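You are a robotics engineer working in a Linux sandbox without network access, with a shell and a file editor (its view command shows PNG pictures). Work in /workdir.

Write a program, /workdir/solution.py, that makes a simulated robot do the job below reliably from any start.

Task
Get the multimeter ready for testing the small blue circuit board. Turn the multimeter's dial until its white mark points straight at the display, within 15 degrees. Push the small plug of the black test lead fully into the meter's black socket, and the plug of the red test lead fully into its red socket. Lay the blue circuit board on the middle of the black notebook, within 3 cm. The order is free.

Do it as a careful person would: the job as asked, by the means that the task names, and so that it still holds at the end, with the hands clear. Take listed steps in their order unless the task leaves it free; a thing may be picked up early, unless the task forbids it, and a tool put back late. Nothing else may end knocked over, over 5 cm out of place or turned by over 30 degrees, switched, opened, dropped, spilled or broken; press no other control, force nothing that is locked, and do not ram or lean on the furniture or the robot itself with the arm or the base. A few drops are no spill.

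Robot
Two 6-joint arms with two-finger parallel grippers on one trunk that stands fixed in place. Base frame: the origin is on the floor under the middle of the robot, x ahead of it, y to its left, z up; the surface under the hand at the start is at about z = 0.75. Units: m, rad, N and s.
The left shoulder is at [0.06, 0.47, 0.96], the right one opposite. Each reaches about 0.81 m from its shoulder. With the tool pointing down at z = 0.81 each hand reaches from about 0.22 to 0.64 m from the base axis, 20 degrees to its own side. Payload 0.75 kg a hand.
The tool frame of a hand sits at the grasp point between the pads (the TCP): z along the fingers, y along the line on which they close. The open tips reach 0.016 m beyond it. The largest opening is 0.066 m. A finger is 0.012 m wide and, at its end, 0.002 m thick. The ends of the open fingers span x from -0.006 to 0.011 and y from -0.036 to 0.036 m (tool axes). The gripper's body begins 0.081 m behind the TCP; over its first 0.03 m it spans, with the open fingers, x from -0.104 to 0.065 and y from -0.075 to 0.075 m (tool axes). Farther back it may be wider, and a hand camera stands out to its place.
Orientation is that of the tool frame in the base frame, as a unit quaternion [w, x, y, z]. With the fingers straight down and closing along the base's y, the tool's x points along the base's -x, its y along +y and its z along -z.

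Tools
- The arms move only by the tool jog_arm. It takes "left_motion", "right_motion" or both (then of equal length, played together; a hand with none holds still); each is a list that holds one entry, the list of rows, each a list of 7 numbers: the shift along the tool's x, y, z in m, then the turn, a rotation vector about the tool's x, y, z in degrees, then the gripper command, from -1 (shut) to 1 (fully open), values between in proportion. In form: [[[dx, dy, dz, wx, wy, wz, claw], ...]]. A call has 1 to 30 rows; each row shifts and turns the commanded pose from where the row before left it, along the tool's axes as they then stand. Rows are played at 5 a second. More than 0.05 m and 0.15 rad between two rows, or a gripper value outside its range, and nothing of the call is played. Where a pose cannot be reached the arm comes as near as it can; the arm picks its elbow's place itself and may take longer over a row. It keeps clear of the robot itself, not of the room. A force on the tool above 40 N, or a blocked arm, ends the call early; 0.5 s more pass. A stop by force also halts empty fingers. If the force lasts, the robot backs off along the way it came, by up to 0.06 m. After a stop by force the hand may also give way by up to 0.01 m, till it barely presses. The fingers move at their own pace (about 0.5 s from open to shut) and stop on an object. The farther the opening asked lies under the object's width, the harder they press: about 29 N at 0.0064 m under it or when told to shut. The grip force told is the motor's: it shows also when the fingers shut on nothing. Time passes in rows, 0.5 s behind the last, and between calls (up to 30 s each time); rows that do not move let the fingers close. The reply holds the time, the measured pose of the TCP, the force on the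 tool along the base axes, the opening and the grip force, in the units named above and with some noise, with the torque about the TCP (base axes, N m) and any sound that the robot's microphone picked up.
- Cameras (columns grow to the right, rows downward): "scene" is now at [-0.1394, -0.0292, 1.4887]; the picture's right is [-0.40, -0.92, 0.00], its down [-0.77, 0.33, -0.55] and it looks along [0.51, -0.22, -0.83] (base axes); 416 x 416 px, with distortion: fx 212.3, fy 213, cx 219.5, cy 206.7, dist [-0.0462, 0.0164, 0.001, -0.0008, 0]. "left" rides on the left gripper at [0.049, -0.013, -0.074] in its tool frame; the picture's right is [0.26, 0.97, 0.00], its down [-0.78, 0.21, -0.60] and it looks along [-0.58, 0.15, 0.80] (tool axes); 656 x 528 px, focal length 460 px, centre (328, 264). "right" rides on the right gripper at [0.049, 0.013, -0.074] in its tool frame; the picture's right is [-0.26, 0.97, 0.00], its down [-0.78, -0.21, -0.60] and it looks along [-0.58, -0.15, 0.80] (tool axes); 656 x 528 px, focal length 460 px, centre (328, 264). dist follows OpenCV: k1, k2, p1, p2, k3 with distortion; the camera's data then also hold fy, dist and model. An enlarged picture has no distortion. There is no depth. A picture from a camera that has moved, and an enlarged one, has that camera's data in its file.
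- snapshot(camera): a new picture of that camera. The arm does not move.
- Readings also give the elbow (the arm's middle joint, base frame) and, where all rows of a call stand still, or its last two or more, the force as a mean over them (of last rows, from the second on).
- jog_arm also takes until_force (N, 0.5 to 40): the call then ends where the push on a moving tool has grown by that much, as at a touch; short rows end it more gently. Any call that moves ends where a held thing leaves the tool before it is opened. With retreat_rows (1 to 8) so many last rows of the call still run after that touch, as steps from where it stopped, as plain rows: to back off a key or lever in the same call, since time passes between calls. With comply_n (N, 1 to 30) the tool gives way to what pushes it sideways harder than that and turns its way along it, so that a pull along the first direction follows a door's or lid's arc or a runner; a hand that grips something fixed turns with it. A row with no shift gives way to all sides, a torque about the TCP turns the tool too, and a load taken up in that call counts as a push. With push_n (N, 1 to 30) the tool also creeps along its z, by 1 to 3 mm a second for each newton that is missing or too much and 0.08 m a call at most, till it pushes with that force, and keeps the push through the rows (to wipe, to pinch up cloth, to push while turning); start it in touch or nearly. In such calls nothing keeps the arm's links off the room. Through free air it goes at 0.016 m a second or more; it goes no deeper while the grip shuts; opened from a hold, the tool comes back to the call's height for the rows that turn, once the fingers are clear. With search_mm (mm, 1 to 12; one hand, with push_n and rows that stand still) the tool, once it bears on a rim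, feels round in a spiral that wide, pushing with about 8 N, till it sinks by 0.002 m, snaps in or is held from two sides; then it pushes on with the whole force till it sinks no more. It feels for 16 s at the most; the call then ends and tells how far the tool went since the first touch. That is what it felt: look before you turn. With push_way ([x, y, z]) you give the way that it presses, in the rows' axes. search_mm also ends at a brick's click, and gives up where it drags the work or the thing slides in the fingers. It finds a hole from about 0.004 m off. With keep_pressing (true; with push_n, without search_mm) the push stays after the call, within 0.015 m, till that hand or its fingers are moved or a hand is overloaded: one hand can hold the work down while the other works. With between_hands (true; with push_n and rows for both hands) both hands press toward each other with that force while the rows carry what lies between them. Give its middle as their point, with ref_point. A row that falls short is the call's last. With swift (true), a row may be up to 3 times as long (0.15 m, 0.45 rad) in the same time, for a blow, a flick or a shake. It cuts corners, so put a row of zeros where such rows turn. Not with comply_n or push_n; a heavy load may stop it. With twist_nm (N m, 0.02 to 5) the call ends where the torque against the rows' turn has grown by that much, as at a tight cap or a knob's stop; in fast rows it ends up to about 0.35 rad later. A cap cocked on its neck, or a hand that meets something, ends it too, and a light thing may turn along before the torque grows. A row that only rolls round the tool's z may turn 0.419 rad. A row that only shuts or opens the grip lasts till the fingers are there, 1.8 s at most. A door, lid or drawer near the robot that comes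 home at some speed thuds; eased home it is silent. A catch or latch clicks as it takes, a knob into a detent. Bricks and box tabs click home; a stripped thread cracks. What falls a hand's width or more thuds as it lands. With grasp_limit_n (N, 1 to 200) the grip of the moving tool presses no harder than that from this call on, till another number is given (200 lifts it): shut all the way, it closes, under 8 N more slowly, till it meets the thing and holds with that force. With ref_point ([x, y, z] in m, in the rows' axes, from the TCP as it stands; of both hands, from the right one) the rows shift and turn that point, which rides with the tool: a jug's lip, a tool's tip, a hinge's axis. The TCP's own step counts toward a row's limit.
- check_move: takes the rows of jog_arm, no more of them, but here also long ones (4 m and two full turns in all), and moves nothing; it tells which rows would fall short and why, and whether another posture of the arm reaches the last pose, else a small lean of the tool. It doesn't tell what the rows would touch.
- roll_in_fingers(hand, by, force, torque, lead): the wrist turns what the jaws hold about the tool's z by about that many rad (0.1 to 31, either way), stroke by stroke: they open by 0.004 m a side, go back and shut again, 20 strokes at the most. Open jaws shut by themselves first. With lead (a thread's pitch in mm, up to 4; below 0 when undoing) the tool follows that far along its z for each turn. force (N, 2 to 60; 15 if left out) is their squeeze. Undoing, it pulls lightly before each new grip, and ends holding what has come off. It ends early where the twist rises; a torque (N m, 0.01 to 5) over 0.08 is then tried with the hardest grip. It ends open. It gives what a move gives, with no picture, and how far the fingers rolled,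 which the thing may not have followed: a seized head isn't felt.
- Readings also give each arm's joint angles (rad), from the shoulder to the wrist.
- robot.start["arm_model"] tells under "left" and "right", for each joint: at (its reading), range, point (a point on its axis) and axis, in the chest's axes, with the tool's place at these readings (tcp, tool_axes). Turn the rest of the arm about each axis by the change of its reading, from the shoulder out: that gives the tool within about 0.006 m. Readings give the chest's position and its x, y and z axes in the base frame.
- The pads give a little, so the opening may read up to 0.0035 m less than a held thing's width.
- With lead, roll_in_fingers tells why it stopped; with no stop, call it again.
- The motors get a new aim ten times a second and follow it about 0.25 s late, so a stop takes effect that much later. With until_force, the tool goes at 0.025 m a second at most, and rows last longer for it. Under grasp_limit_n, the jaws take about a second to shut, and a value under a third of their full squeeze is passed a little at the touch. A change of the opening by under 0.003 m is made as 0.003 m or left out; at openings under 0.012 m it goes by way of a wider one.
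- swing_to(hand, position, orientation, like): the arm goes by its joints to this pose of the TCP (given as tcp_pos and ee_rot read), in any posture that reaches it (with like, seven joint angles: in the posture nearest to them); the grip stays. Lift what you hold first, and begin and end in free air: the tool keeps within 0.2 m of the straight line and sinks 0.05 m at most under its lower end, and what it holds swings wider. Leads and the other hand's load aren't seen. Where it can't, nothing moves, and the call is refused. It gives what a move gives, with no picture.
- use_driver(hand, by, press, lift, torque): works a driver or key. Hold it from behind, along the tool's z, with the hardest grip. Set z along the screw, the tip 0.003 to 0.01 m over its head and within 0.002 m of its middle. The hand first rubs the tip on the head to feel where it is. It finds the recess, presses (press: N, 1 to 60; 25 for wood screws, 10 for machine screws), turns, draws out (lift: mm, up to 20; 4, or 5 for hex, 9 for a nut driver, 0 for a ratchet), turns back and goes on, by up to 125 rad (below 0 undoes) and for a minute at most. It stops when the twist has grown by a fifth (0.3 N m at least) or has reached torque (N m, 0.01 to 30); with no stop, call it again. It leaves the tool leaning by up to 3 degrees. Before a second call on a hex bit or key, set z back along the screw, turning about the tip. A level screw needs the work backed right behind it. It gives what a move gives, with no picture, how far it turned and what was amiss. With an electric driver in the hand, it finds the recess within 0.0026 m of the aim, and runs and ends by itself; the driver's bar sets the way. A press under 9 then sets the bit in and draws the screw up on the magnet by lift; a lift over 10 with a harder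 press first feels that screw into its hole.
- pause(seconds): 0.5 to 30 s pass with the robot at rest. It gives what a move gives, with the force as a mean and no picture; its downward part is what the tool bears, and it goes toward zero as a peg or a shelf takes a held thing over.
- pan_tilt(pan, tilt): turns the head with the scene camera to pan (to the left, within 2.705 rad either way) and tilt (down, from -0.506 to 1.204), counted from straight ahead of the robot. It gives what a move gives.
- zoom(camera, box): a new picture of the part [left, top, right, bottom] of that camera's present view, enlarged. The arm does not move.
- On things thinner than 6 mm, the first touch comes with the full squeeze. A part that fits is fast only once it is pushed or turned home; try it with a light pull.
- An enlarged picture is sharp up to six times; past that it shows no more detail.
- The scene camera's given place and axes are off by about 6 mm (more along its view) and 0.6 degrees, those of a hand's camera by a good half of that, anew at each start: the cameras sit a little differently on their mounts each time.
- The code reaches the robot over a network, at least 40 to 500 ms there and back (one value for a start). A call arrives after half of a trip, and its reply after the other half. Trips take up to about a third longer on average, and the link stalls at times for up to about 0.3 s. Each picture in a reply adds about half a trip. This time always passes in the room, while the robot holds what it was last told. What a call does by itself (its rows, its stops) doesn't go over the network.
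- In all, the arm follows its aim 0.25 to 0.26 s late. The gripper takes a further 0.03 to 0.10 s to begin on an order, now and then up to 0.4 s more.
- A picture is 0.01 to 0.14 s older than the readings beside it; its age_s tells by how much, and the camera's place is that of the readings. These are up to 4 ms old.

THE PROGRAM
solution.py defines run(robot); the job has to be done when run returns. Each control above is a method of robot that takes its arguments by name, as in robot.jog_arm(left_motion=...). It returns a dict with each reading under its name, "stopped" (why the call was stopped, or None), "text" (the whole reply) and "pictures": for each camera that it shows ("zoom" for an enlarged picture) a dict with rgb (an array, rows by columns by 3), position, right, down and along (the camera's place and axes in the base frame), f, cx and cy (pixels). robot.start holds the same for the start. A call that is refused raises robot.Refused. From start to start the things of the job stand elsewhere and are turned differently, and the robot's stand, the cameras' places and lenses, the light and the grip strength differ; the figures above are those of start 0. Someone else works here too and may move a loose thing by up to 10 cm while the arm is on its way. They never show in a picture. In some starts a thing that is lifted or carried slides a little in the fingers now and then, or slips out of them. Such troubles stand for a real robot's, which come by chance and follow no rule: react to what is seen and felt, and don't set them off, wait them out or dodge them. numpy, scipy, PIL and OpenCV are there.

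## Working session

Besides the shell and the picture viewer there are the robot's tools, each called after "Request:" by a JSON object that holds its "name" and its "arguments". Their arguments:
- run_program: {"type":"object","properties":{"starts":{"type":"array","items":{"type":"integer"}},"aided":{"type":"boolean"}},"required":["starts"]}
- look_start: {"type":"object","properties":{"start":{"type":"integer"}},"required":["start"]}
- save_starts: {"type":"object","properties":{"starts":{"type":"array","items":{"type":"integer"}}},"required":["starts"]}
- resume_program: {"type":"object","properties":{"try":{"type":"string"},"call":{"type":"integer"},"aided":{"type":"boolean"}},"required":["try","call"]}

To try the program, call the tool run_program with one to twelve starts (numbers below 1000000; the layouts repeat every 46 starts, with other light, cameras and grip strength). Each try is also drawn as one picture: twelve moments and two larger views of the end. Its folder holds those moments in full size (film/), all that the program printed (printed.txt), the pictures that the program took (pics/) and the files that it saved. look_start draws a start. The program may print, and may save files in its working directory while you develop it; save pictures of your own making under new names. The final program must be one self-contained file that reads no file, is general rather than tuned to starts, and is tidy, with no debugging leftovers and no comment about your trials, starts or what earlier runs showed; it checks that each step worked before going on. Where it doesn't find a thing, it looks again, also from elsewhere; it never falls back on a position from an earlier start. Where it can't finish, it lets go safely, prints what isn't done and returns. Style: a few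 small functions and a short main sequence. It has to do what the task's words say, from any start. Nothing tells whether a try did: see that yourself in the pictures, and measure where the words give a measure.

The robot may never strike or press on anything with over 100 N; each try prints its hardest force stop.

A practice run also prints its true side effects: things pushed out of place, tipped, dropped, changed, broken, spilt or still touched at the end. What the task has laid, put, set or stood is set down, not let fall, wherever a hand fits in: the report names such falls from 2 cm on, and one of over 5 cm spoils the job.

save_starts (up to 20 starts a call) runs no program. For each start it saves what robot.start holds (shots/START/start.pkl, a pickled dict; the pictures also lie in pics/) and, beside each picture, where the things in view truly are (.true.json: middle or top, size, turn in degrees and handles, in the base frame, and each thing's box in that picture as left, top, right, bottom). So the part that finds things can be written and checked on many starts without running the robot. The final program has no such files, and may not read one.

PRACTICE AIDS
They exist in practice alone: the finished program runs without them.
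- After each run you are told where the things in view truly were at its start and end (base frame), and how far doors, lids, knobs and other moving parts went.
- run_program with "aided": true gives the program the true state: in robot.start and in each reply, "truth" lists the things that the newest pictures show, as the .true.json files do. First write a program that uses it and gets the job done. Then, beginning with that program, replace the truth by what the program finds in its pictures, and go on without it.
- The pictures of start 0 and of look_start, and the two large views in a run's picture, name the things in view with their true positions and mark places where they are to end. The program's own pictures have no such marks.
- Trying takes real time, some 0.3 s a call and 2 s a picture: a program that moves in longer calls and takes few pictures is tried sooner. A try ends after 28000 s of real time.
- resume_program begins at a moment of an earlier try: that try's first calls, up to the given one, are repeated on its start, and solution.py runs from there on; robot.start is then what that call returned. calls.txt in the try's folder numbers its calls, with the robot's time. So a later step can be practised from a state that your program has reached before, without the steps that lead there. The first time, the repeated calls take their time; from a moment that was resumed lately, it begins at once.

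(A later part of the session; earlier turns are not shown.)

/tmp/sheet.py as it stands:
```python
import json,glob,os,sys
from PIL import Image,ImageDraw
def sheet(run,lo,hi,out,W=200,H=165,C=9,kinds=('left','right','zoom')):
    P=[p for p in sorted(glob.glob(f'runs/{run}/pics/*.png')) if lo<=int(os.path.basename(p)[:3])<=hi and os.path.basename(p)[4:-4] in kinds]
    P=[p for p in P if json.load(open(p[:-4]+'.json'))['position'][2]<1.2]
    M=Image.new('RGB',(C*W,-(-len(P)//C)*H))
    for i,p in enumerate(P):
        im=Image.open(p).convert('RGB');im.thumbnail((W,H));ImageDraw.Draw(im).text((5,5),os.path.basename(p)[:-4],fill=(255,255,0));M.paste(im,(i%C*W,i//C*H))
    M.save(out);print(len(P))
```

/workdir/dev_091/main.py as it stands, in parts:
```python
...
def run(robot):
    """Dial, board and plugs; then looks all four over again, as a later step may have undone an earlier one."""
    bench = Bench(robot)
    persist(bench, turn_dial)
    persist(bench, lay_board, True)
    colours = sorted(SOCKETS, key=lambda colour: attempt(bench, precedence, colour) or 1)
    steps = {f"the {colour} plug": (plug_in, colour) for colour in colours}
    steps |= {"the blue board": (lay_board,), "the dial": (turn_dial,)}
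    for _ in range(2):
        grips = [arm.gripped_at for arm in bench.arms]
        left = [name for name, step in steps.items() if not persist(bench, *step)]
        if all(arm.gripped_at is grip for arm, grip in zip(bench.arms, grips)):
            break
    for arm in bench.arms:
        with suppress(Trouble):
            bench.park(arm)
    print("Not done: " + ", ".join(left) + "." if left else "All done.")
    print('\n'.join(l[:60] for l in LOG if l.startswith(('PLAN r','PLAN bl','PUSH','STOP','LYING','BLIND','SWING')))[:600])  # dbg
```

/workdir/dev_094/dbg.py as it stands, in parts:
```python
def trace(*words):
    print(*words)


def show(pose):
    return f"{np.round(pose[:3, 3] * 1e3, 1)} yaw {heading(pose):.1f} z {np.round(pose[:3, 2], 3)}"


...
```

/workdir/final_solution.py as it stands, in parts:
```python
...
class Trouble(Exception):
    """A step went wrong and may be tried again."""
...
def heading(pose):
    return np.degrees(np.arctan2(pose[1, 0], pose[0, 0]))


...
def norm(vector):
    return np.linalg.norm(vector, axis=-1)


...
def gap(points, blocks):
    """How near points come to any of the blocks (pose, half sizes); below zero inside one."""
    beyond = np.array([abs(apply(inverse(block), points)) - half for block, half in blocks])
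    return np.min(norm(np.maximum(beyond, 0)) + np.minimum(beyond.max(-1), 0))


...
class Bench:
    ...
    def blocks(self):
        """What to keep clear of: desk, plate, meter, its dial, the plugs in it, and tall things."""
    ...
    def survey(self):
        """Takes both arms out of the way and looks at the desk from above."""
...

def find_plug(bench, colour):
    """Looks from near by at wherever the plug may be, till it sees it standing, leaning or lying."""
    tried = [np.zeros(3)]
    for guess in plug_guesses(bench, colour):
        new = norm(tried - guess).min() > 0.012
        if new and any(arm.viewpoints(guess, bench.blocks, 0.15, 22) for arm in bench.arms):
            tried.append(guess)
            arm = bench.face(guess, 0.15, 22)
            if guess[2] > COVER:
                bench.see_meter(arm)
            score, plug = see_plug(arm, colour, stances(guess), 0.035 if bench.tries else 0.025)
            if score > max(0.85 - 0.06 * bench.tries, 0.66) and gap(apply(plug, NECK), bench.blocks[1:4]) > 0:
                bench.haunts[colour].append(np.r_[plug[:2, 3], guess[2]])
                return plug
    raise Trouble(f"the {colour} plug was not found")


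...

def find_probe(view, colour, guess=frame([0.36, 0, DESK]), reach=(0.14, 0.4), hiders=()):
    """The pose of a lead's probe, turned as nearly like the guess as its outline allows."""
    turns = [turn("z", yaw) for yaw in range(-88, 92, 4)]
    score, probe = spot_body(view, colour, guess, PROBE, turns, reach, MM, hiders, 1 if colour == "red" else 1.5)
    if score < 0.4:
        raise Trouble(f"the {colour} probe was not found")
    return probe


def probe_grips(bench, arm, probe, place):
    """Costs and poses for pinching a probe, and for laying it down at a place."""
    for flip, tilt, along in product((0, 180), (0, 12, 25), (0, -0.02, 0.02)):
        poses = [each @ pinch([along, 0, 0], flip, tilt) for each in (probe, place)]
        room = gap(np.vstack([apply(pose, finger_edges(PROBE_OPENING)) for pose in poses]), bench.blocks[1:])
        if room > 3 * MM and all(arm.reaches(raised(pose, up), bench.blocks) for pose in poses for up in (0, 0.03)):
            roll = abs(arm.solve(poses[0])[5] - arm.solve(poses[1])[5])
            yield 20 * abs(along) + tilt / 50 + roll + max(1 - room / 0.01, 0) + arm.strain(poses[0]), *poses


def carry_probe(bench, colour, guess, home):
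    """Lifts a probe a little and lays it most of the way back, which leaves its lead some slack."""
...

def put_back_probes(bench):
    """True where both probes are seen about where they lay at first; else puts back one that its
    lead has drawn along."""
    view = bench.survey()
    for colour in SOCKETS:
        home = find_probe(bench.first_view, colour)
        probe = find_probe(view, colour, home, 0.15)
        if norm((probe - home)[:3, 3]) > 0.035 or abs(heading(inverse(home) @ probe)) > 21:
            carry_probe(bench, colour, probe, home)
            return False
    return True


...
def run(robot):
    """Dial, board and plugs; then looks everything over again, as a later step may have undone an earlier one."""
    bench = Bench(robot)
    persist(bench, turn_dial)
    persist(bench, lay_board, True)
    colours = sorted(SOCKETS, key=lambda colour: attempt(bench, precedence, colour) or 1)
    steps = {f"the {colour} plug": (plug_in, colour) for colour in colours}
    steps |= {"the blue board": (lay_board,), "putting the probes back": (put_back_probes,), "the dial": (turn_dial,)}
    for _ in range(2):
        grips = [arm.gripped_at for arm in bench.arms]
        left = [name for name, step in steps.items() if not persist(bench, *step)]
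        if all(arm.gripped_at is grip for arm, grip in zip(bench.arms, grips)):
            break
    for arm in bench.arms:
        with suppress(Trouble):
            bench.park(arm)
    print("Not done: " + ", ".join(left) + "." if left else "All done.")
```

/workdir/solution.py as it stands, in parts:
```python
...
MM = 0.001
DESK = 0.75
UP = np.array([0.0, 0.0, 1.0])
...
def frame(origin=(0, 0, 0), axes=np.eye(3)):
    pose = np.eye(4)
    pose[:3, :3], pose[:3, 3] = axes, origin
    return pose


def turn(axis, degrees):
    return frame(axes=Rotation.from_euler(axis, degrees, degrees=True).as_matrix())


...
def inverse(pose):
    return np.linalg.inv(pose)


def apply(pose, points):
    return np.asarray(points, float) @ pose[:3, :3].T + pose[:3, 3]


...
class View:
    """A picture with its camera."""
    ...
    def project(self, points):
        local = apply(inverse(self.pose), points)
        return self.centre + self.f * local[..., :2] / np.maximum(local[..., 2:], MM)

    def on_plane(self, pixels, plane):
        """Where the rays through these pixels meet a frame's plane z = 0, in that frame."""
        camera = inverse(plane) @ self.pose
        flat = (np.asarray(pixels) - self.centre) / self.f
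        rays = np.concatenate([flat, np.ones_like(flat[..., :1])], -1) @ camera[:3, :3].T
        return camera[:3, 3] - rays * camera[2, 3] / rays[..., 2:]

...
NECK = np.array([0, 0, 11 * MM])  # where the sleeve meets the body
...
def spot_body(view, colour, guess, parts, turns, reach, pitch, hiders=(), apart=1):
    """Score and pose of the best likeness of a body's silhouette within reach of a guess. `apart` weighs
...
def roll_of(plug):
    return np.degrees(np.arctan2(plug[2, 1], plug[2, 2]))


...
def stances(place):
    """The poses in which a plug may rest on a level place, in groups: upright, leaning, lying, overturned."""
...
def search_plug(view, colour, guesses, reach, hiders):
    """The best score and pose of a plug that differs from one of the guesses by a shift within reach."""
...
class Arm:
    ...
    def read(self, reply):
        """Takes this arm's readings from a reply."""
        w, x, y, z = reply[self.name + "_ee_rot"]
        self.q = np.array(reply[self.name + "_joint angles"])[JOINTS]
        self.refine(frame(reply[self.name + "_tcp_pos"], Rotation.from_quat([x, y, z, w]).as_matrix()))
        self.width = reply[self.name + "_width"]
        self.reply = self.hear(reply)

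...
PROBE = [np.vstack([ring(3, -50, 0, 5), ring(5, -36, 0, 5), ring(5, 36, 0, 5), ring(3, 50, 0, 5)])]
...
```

View /workdir/pics/m.png

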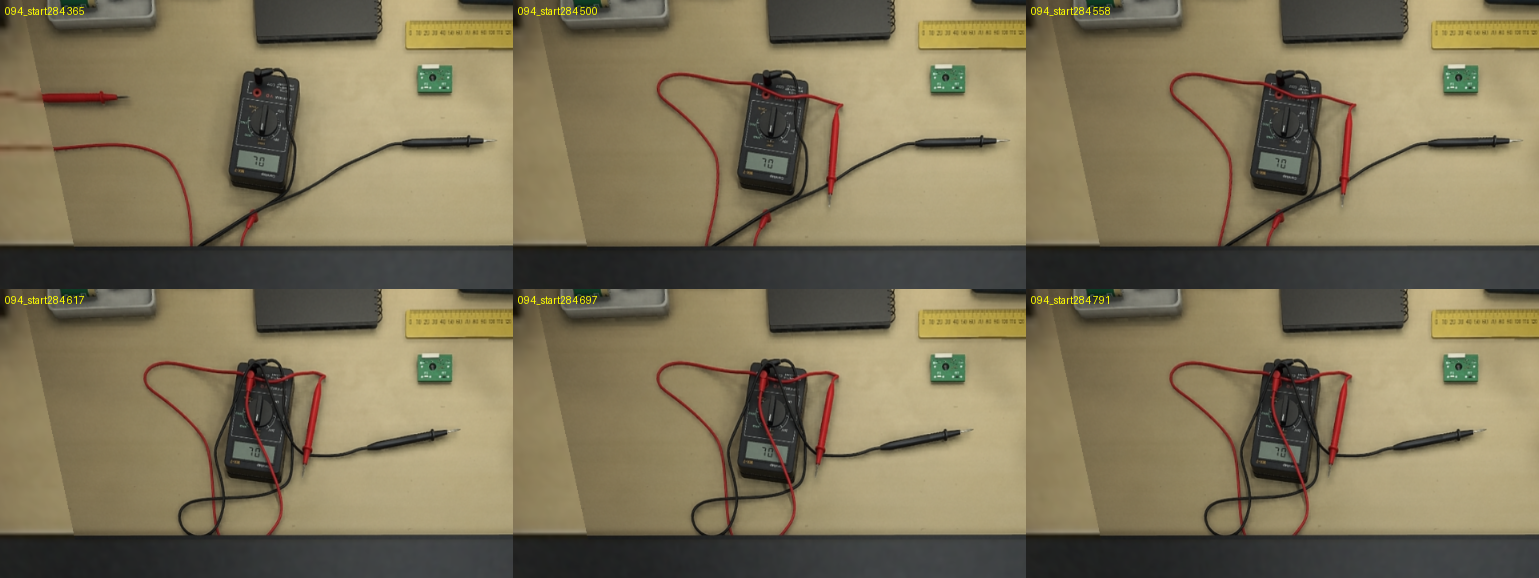

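View /workdir/pics/s.png

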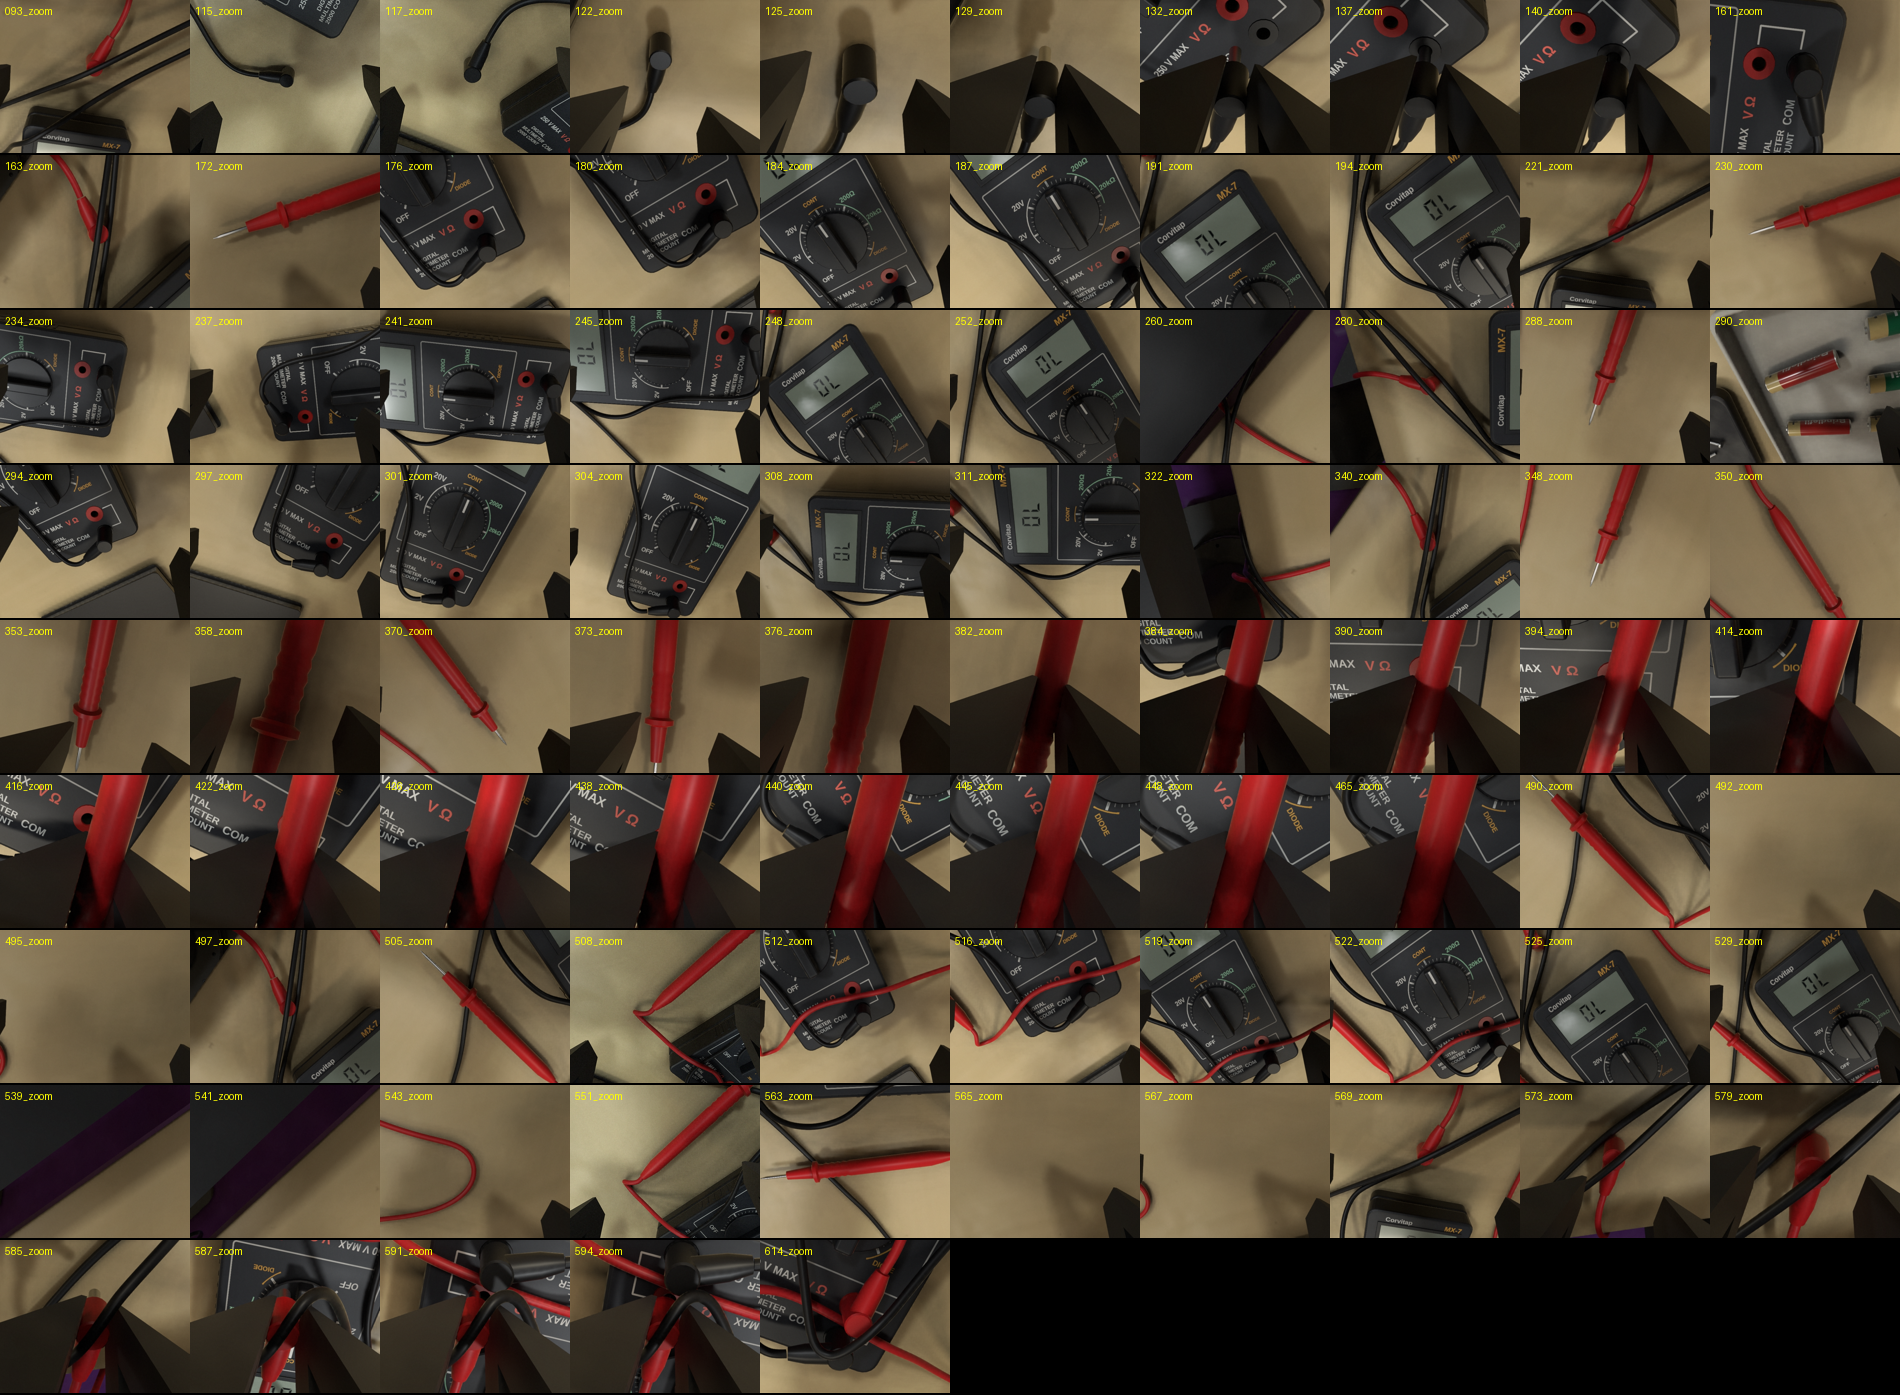

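```bash
cd /workdir && cat > /tmp/sc.py <<'E'
exec(open('/workdir/solution.py').read())
import json,sys
from PIL import Image
from multiprocessing import Pool
cv2.setNumThreads(1)
def load(p):
    j=json.load(open(p+'.json'));j['rgb']=np.array(Image.open(p+'.png').convert('RGB'));return View(j)
def job(a):
    run,k=a
    v=load(f'/workdir/runs/{run}/pics/{k:03d}_zoom')
    g=v.on_plane(v.size/2,frame((DESK+0.008)*UP))+DESK*UP
    out=[]
    for grp in stances(g)[:3]:
        s,p=search_plug(v,'red',grp,0.025,())
        out.append((round(float(s),2),np.int32(v.project(apply(p,NECK))).tolist(),round(roll_of(p))))
        if len(out)==1: first=p
    turns=[turn('z',y) for y in range(-88,92,4)]
    ps,pr=spot_body(v,'red',frame(np.r_[first[:2,3],DESK]),PROBE,turns,0.05,MM,(),1)
    return k,out,round(ps,2),np.round(apply(inverse(pr),first[:3,3])[:2]*1e3).tolist()
if __name__=='__main__':
    for r in Pool(2).imap(job,[('094_start284',k) for k in (93,163,221,280,340,497,569,172,348,350,370,490)]): print(*r,flush=True)
E
time timeout 200 python3 /tmp/sc.py; python3 -c "
exec(open('/tmp/sheet.py').read()); sheet('094_start320',85,400,'pics/s.png',W=170,H=140,C=10,kinds=('zoom',))"
```

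```text
93 [(0.78, [325, 229], 0), (0.6, [326, 229], 49), (0.46, [329, 228], 55)] 0.24 [34.0, -2.0]
163 [(0.61, [337, 268], 6), (0.52, [334, 272], 38), (0.39, [331, 266], -93)] 0.24 [35.0, -2.0]
221 [(0.67, [330, 268], 1), (0.58, [331, 268], 44), (0.35, [338, 258], 96)] 0.27 [33.0, -3.0]
280 [(0.68, [341, 262], -2), (0.49, [351, 254], 19), (0.34, [338, 263], -60)] 0.26 [7.0, 2.0]
340 [(0.44, [336, 267], -2), (0.47, [332, 268], 39), (0.35, [334, 267], 66)] 0.26 [33.0, 0.0]
497 [(0.53, [334, 267], 7), (0.48, [331, 270], 39), (0.36, [329, 265], -92)] 0.26 [35.0, -2.0]
569 [(0.62, [328, 245], 1), (0.58, [327, 244], 41), (0.41, [331, 242], 51)] 0.25 [35.0, -3.0]
172 [(0.57, [361, 193], -3), (0.54, [357, 194], -4), (0.35, [307, 209], -84)] 0.6 [-22.0, -0.0]
348 [(0.57, [316, 204], 9), (0.57, [315, 206], 11), (0.34, [318, 207], 98)] 0.49 [-26.0, 1.0]
350 [(0.56, [271, 236], -11), (0.5, [249, 207], 10), (0.37, [270, 233], 77)] 0.76 [30.0, -2.0]
370 [(0.69, [325, 284], 7), (0.54, [326, 290], 4), (0.38, [267, 208], -71)] 0.7 [-12.0, 1.0]
490 [(0.56, [227, 188], -12), (0.57, [226, 188], -12), (0.35, [230, 188], -100)] 0.81 [-30.0, -1.0]
41
real	1m5.618s
user	2m6.355s
sys	0m2.094s
```

View /workdir/pics/s.png

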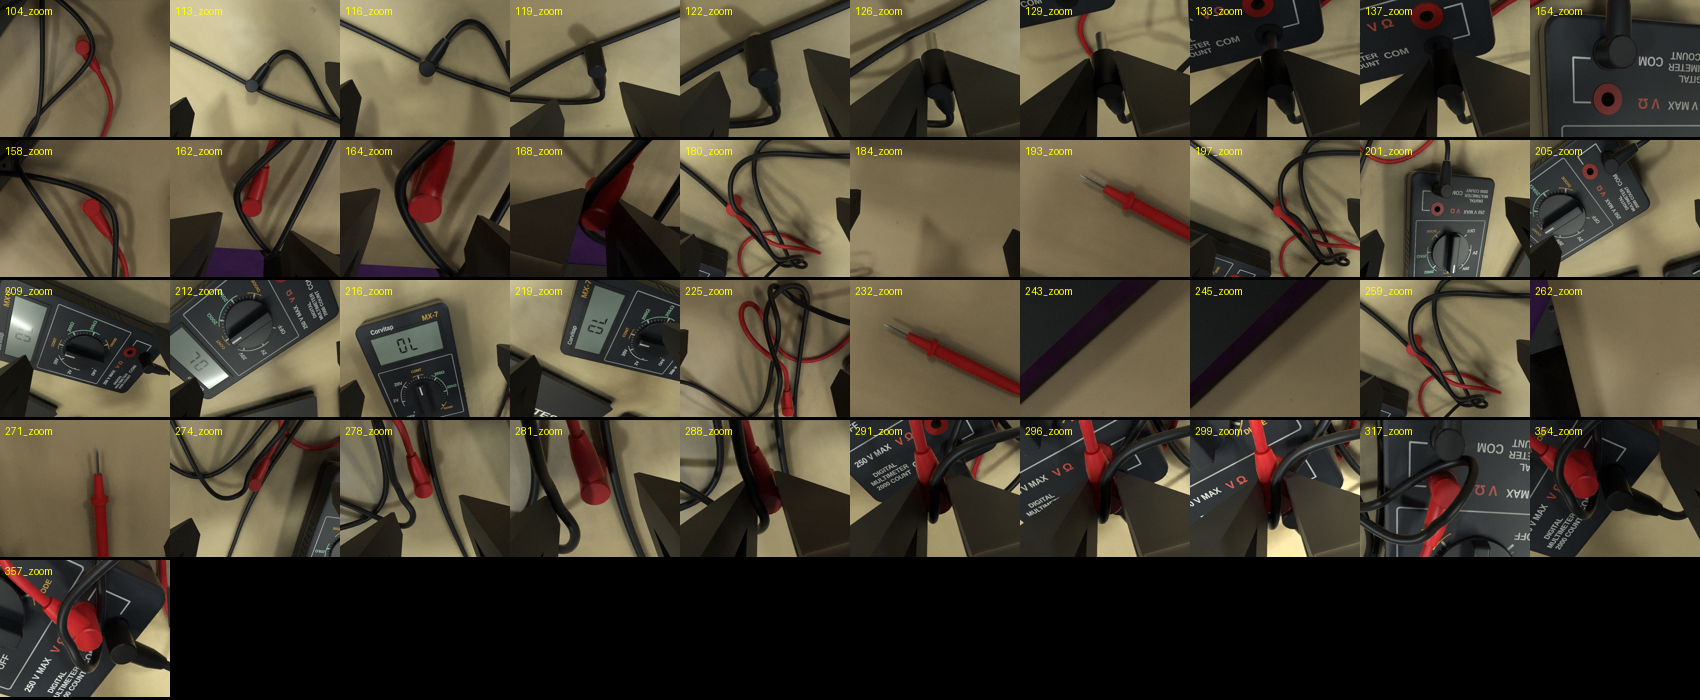

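```bash
cd /workdir && grep -n "def find_plug" -A22 dev/lead.py && python3 - <<'E'
p='/workdir/dev/lead.py';s=open(p).read()
old="            if score > max(0.85 - 0.06 * bench.tries, 0.66) and gap(apply(plug, NECK), bench.blocks[1:4]) > 0:\n"
assert old in s
s=s.replace(old,"            if is_plug(bench, arm, colour, plug, score):\n")
s=s.replace("def find_plug(bench, colour):",'''def is_plug(bench, arm, colour, plug, score):
    """Whether a likeness is good enough, and is not a stretch of the lead's probe. Less will do on the very
    spot of the desk where the plug was before, as a lead may have come to lie across it."""
    foot = np.r_[plug[:2, 3], DESK]
    known = bench.tries < 4 and any(norm(foot - haunt) < 6 * MM for haunt in bench.haunts[colour])
    if score < max(0.85 - 0.06 * bench.tries, 0.66) - 0.2 * known or gap(apply(plug, NECK), bench.blocks[1:4]) < 0:
        return False
    if score > 1.1:
        return True
    likeness, probe = spot_probe(arm.look(), colour, frame(foot), 0.06, arm.fingers)
    return likeness < 0.55 or gap(foot, [(probe, PROBE[0].max(0))]) > MM


def find_plug(bench, colour):''')
open(p,'w').write(s)

p='/workdir/dev/probe.py';s=open(p).read()
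a=s.index("def find_probe");b=s.index("def probe_grips")
s=s[:a]+'''def spot_probe(view, colour, guess, reach, hiders=()):
    """Score and pose of the best likeness of a lead's probe, turned less than a right angle from a guess."""
    turns = [turn("z", yaw) for yaw in range(-88, 92, 4)]
    return spot_body(view, colour, guess, PROBE, turns, reach, MM, hiders, 1 if colour == "red" else 1.5)


def find_probe(view, colour, guess=frame([0.36, 0, DESK]), reach=(0.14, 0.4), hiders=()):
    """The pose of a lead's probe, which has to be within reach of a guess."""
    score, probe = spot_probe(view, colour, guess, reach, hiders)
    trace("probe", colour, round(score, 2), show(probe))
    if score < 0.4:
        raise Trouble(f"the {colour} probe was not found")
    return probe


'''+s[b:]
a=s.index("def put_back_probes")
s=s[:a]+'''def put_back(bench, colour):
    """True where a probe is seen about where it lay at first; else its lead has drawn it along, and it is put back."""
    home = find_probe(bench.first_view, colour)
    probe = find_probe(bench.survey(), colour, home, 0.15)
    if norm((probe - home)[:3, 3]) < 0.035 and abs(heading(inverse(home) @ probe)) < 21:
        return True
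    carry_probe(bench, colour, probe, home)
    return False
'''
open(p,'w').write(s)

p='/workdir/dev/main.py';s=open(p).read()
old='''    steps |= {"the blue board": (lay_board,), "putting the probes back": (put_back_probes,), "the dial": (turn_dial,)}
'''
assert old in s
s=s.replace(old,'''    steps |= {"the blue board": (lay_board,), "the dial": (turn_dial,)}
    steps |= {f"putting the {colour} probe back": (put_back, colour) for colour in colours}
''')
open(p,'w').write(s)
E
python3 final.py && diff solution_094.py final_solution.py; cat > /tmp/sc2.py <<'E'
exec(open('/workdir/final_solution.py').read())
import json,glob
from PIL import Image
def load(p):
    j=json.load(open(p+'.json'));j['rgb']=np.array(Image.open(p+'.png').convert('RGB'));return View(j)
class A:
    fingers=()
    def look(s): return s.v
class B:
    tries=3;haunts={'red':[]};blocks=[None,(frame([-1,0,0]),np.ones(3)*0.1)]
for k in (221,280,569,350,370,490,290,543,508):
    a=A();a.v=v=load(f'/workdir/runs/094_start284/pics/{k:03d}_zoom')
    g=v.on_plane(v.size/2,frame((DESK+0.008)*UP))+DESK*UP
    s,p=search_plug(v,'red',stances(g)[0],0.025,())
    print(k,round(float(s),2),is_plug(B(),a,'red',p,0.8),flush=True)
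E
timeout 150 python3 /tmp/sc2.py
```

```text
158:def find_plug(bench, colour):
159-    """Looks from near by at wherever the plug may be, till it sees it standing, leaning or lying."""
160-    tried = [np.zeros(3)]
161-    for guess in plug_guesses(bench, colour):
162-        new = norm(tried - guess).min() > 0.012
163-        if new and any(arm.viewpoints(guess, bench.blocks, 0.15, 22) for arm in bench.arms):
164-            tried.append(guess)
165-            arm = bench.face(guess, 0.15, 22)
166-            if guess[2] > COVER:
167-                bench.see_meter(arm)
168-            score, plug = see_plug(arm, colour, stances(guess), 0.035 if bench.tries else 0.025)
169-            if score > max(0.85 - 0.06 * bench.tries, 0.66) and gap(apply(plug, NECK), bench.blocks[1:4]) > 0:
170-                bench.haunts[colour].append(np.r_[plug[:2, 3], guess[2]])
171-                return plug
172-    raise Trouble(f"the {colour} plug was not found")
173-
174-
175-def see_again(arm, colour, plug, reach):
176-    """The pose of a plug that is about where it was thought to be."""
177-    neck = frame(apply(plug, NECK))
178-    guesses = [neck @ turn("z", yaw) @ inverse(neck) @ plug for yaw in range(-28, 29, 8) if abs(yaw) < 13 + 500 * reach]
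179-    score, seen = see_plug(arm, colour, [guesses], reach)
180-    if score < 0.6 or lies(seen) != lies(plug):
unused top set()
unused attrs set()
long meter_sketch 28
long fit_outline 24
long search_plug 27
long turn_dial 24
long hand_over 23
long take 24
no doc ['__init__', '__init__', '__init__', '__init__']
1842 lines 169 functions
1454a1455,1467
> def is_plug(bench, arm, colour, plug, score):
>     """Whether a likeness is good enough, and is not a stretch of the lead's probe. Less will do on the very
>     spot of the desk where the plug was before, as a lead may have come to lie across it."""
>     foot = np.r_[plug[:2, 3], DESK]
>     known = bench.tries < 4 and any(norm(foot - haunt) < 6 * MM for haunt in bench.haunts[colour])
>     if score < max(0.85 - 0.06 * bench.tries, 0.66) - 0.2 * known or gap(apply(plug, NECK), bench.blocks[1:4]) < 0:
>         return False
>     if score > 1.1:
>         return True
>     likeness, probe = spot_probe(arm.look(), colour, frame(foot), 0.06, arm.fingers)
>     return likeness < 0.55 or gap(foot, [(probe, PROBE[0].max(0))]) > MM
> 
> 
1466c1479
<             if score > max(0.85 - 0.06 * bench.tries, 0.66) and gap(apply(plug, NECK), bench.blocks[1:4]) > 0:
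---
>             if is_plug(bench, arm, colour, plug, score):
1740,1741c1753,1754
< def find_probe(view, colour, guess=frame([0.36, 0, DESK]), reach=(0.14, 0.4), hiders=()):
<     """The pose of a lead's probe, turned as nearly like the guess as its outline allows."""
---
> def spot_probe(view, colour, guess, reach, hiders=()):
>     """Score and pose of the best likeness of a lead's probe, turned less than a right angle from a guess."""
1743c1756,1761
<     score, probe = spot_body(view, colour, guess, PROBE, turns, reach, MM, hiders, 1 if colour == "red" else 1.5)
---
>     return spot_body(view, colour, guess, PROBE, turns, reach, MM, hiders, 1 if colour == "red" else 1.5)
> 
> 
> def find_probe(view, colour, guess=frame([0.36, 0, DESK]), reach=(0.14, 0.4), hiders=()):
>     """The pose of a lead's probe, which has to be within reach of a guess."""
>     score, probe = spot_probe(view, colour, guess, reach, hiders)
1773,1783c1791,1798
< def put_back_probes(bench):
<     """True where both probes are seen about where they lay at first; else puts back one that its
<     lead has drawn along."""
<     view = bench.survey()
<     for colour in SOCKETS:
<         home = find_probe(bench.first_view, colour)
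<         probe = find_probe(view, colour, home, 0.15)
<         if norm((probe - home)[:3, 3]) > 0.035 or abs(heading(inverse(home) @ probe)) > 21:
<             carry_probe(bench, colour, probe, home)
<             return False
<     return True
---
> def put_back(bench, colour):
>     """True where a probe is seen about where it lay at first; else its lead has drawn it along, and it is put back."""
>     home = find_probe(bench.first_view, colour)
>     probe = find_probe(bench.survey(), colour, home, 0.15)
>     if norm((probe - home)[:3, 3]) < 0.035 and abs(heading(inverse(home) @ probe)) < 21:
>         return True
>     carry_probe(bench, colour, probe, home)
>     return False
1816c1831,1832
<     steps |= {"the blue board": (lay_board,), "putting the probes back": (put_back_probes,), "the dial": (turn_dial,)}
---
>     steps |= {"the blue board": (lay_board,), "the dial": (turn_dial,)}
>     steps |= {f"putting the {colour} probe back": (put_back, colour) for colour in colours}
221 0.67 True
280 0.68 True
569 0.62 True
350 0.56 False
370 0.69 False
490 0.56 False
290 0.46 True
543 0.1 True
508 0.49 False
```

```bash
cd /workdir && cp -r dev dev_095 && cp final_solution.py solution.py && python3 -m py_compile solution.py
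```

```text
(no output)
```

Request:
{"name": "run_program", "arguments": {"starts": [284]}}

```text
start 284: the program ran to its end; ended at 655 s after 273 calls; force stops 0; side effects: none; picture: runs/095_start284/film.png
truly, at the start (base frame, m): range dial middle [0.352, 0.066, 0.78], turned to 45.0 degrees (shut 0.0, open 270.0); test lead plug middle [0.384, -0.009, 0.757], turned 13.0 degrees; multimeter middle [0.348, 0.067, 0.763], turned 82.0 degrees; salvaged circuit board middle [0.291, -0.024, 0.754], turned -119.0 degrees; notebook middle [0.574, 0.005, 0.756], turned 92.0 degrees; test probe middle [0.342, -0.16, 0.755], turned -89.0 degrees; spare circuit board middle [0.42, -0.14, 0.754], turned -90.0 degrees; ruler middle [0.476, -0.26, 0.751], turned -90.0 degrees; test lead middle [0.26, 0.084, 0.752]; glass fuse middle [0.542, -0.203, 0.757], turned -98.0 degrees; test lead middle [0.291, 0.249, 0.741]; test probe middle [0.398, 0.29, 0.755], turned -90.0 degrees; blown fuse middle [0.582, -0.204, 0.757], turned -88.0 degrees; steel parts dish middle [0.35, -0.38, 0.771], turned -90.0 degrees; power resistor middle [0.536, -0.308, 0.758], turned -84.0 degrees; parts tray middle [0.585, -0.27, 0.758], turned -92.0 degrees
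truly, at the end (base frame, m): range dial middle [0.355, 0.07, 0.78], turned to 135.0 degrees (shut 0.0, open 270.0); test lead plug middle [0.406, 0.072, 0.784], turned 106.0 degrees; multimeter middle [0.351, 0.071, 0.763], turned 82.0 degrees; test lead plug middle [0.385, 0.08, 0.784], turned -8.0 degrees; salvaged circuit board middle [0.573, 0.005, 0.767], turned -45.0 degrees; notebook middle [0.574, 0.005, 0.756], turned 92.0 degrees; steel parts dish middle [0.35, -0.38, 0.771], turned -90.0 degrees; test lead middle [0.318, 0.231, 0.757]; test probe middle [0.398, 0.29, 0.755], turned -90.0 degrees; test probe middle [0.338, -0.142, 0.755], turned -99.0 degrees; ruler middle [0.476, -0.26, 0.751], turned -90.0 degrees; test lead middle [0.321, 0.074, 0.765]; spare circuit board middle [0.42, -0.14, 0.754], turned -90.0 degrees; power resistor middle [0.536, -0.308, 0.758], turned -84.0 degrees; glass fuse middle [0.542, -0.203, 0.757], turned -98.0 degrees; battery tray middle [0.56, 0.27, 0.758], turned -88.0 degrees
truly, parts that move: range dial turns from 0 (shut) to 270 (open) degrees: 45 at the start, 44.8 to 135 on the way, 135 at the end
Trouble: the red plug was not found.
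All done.
```

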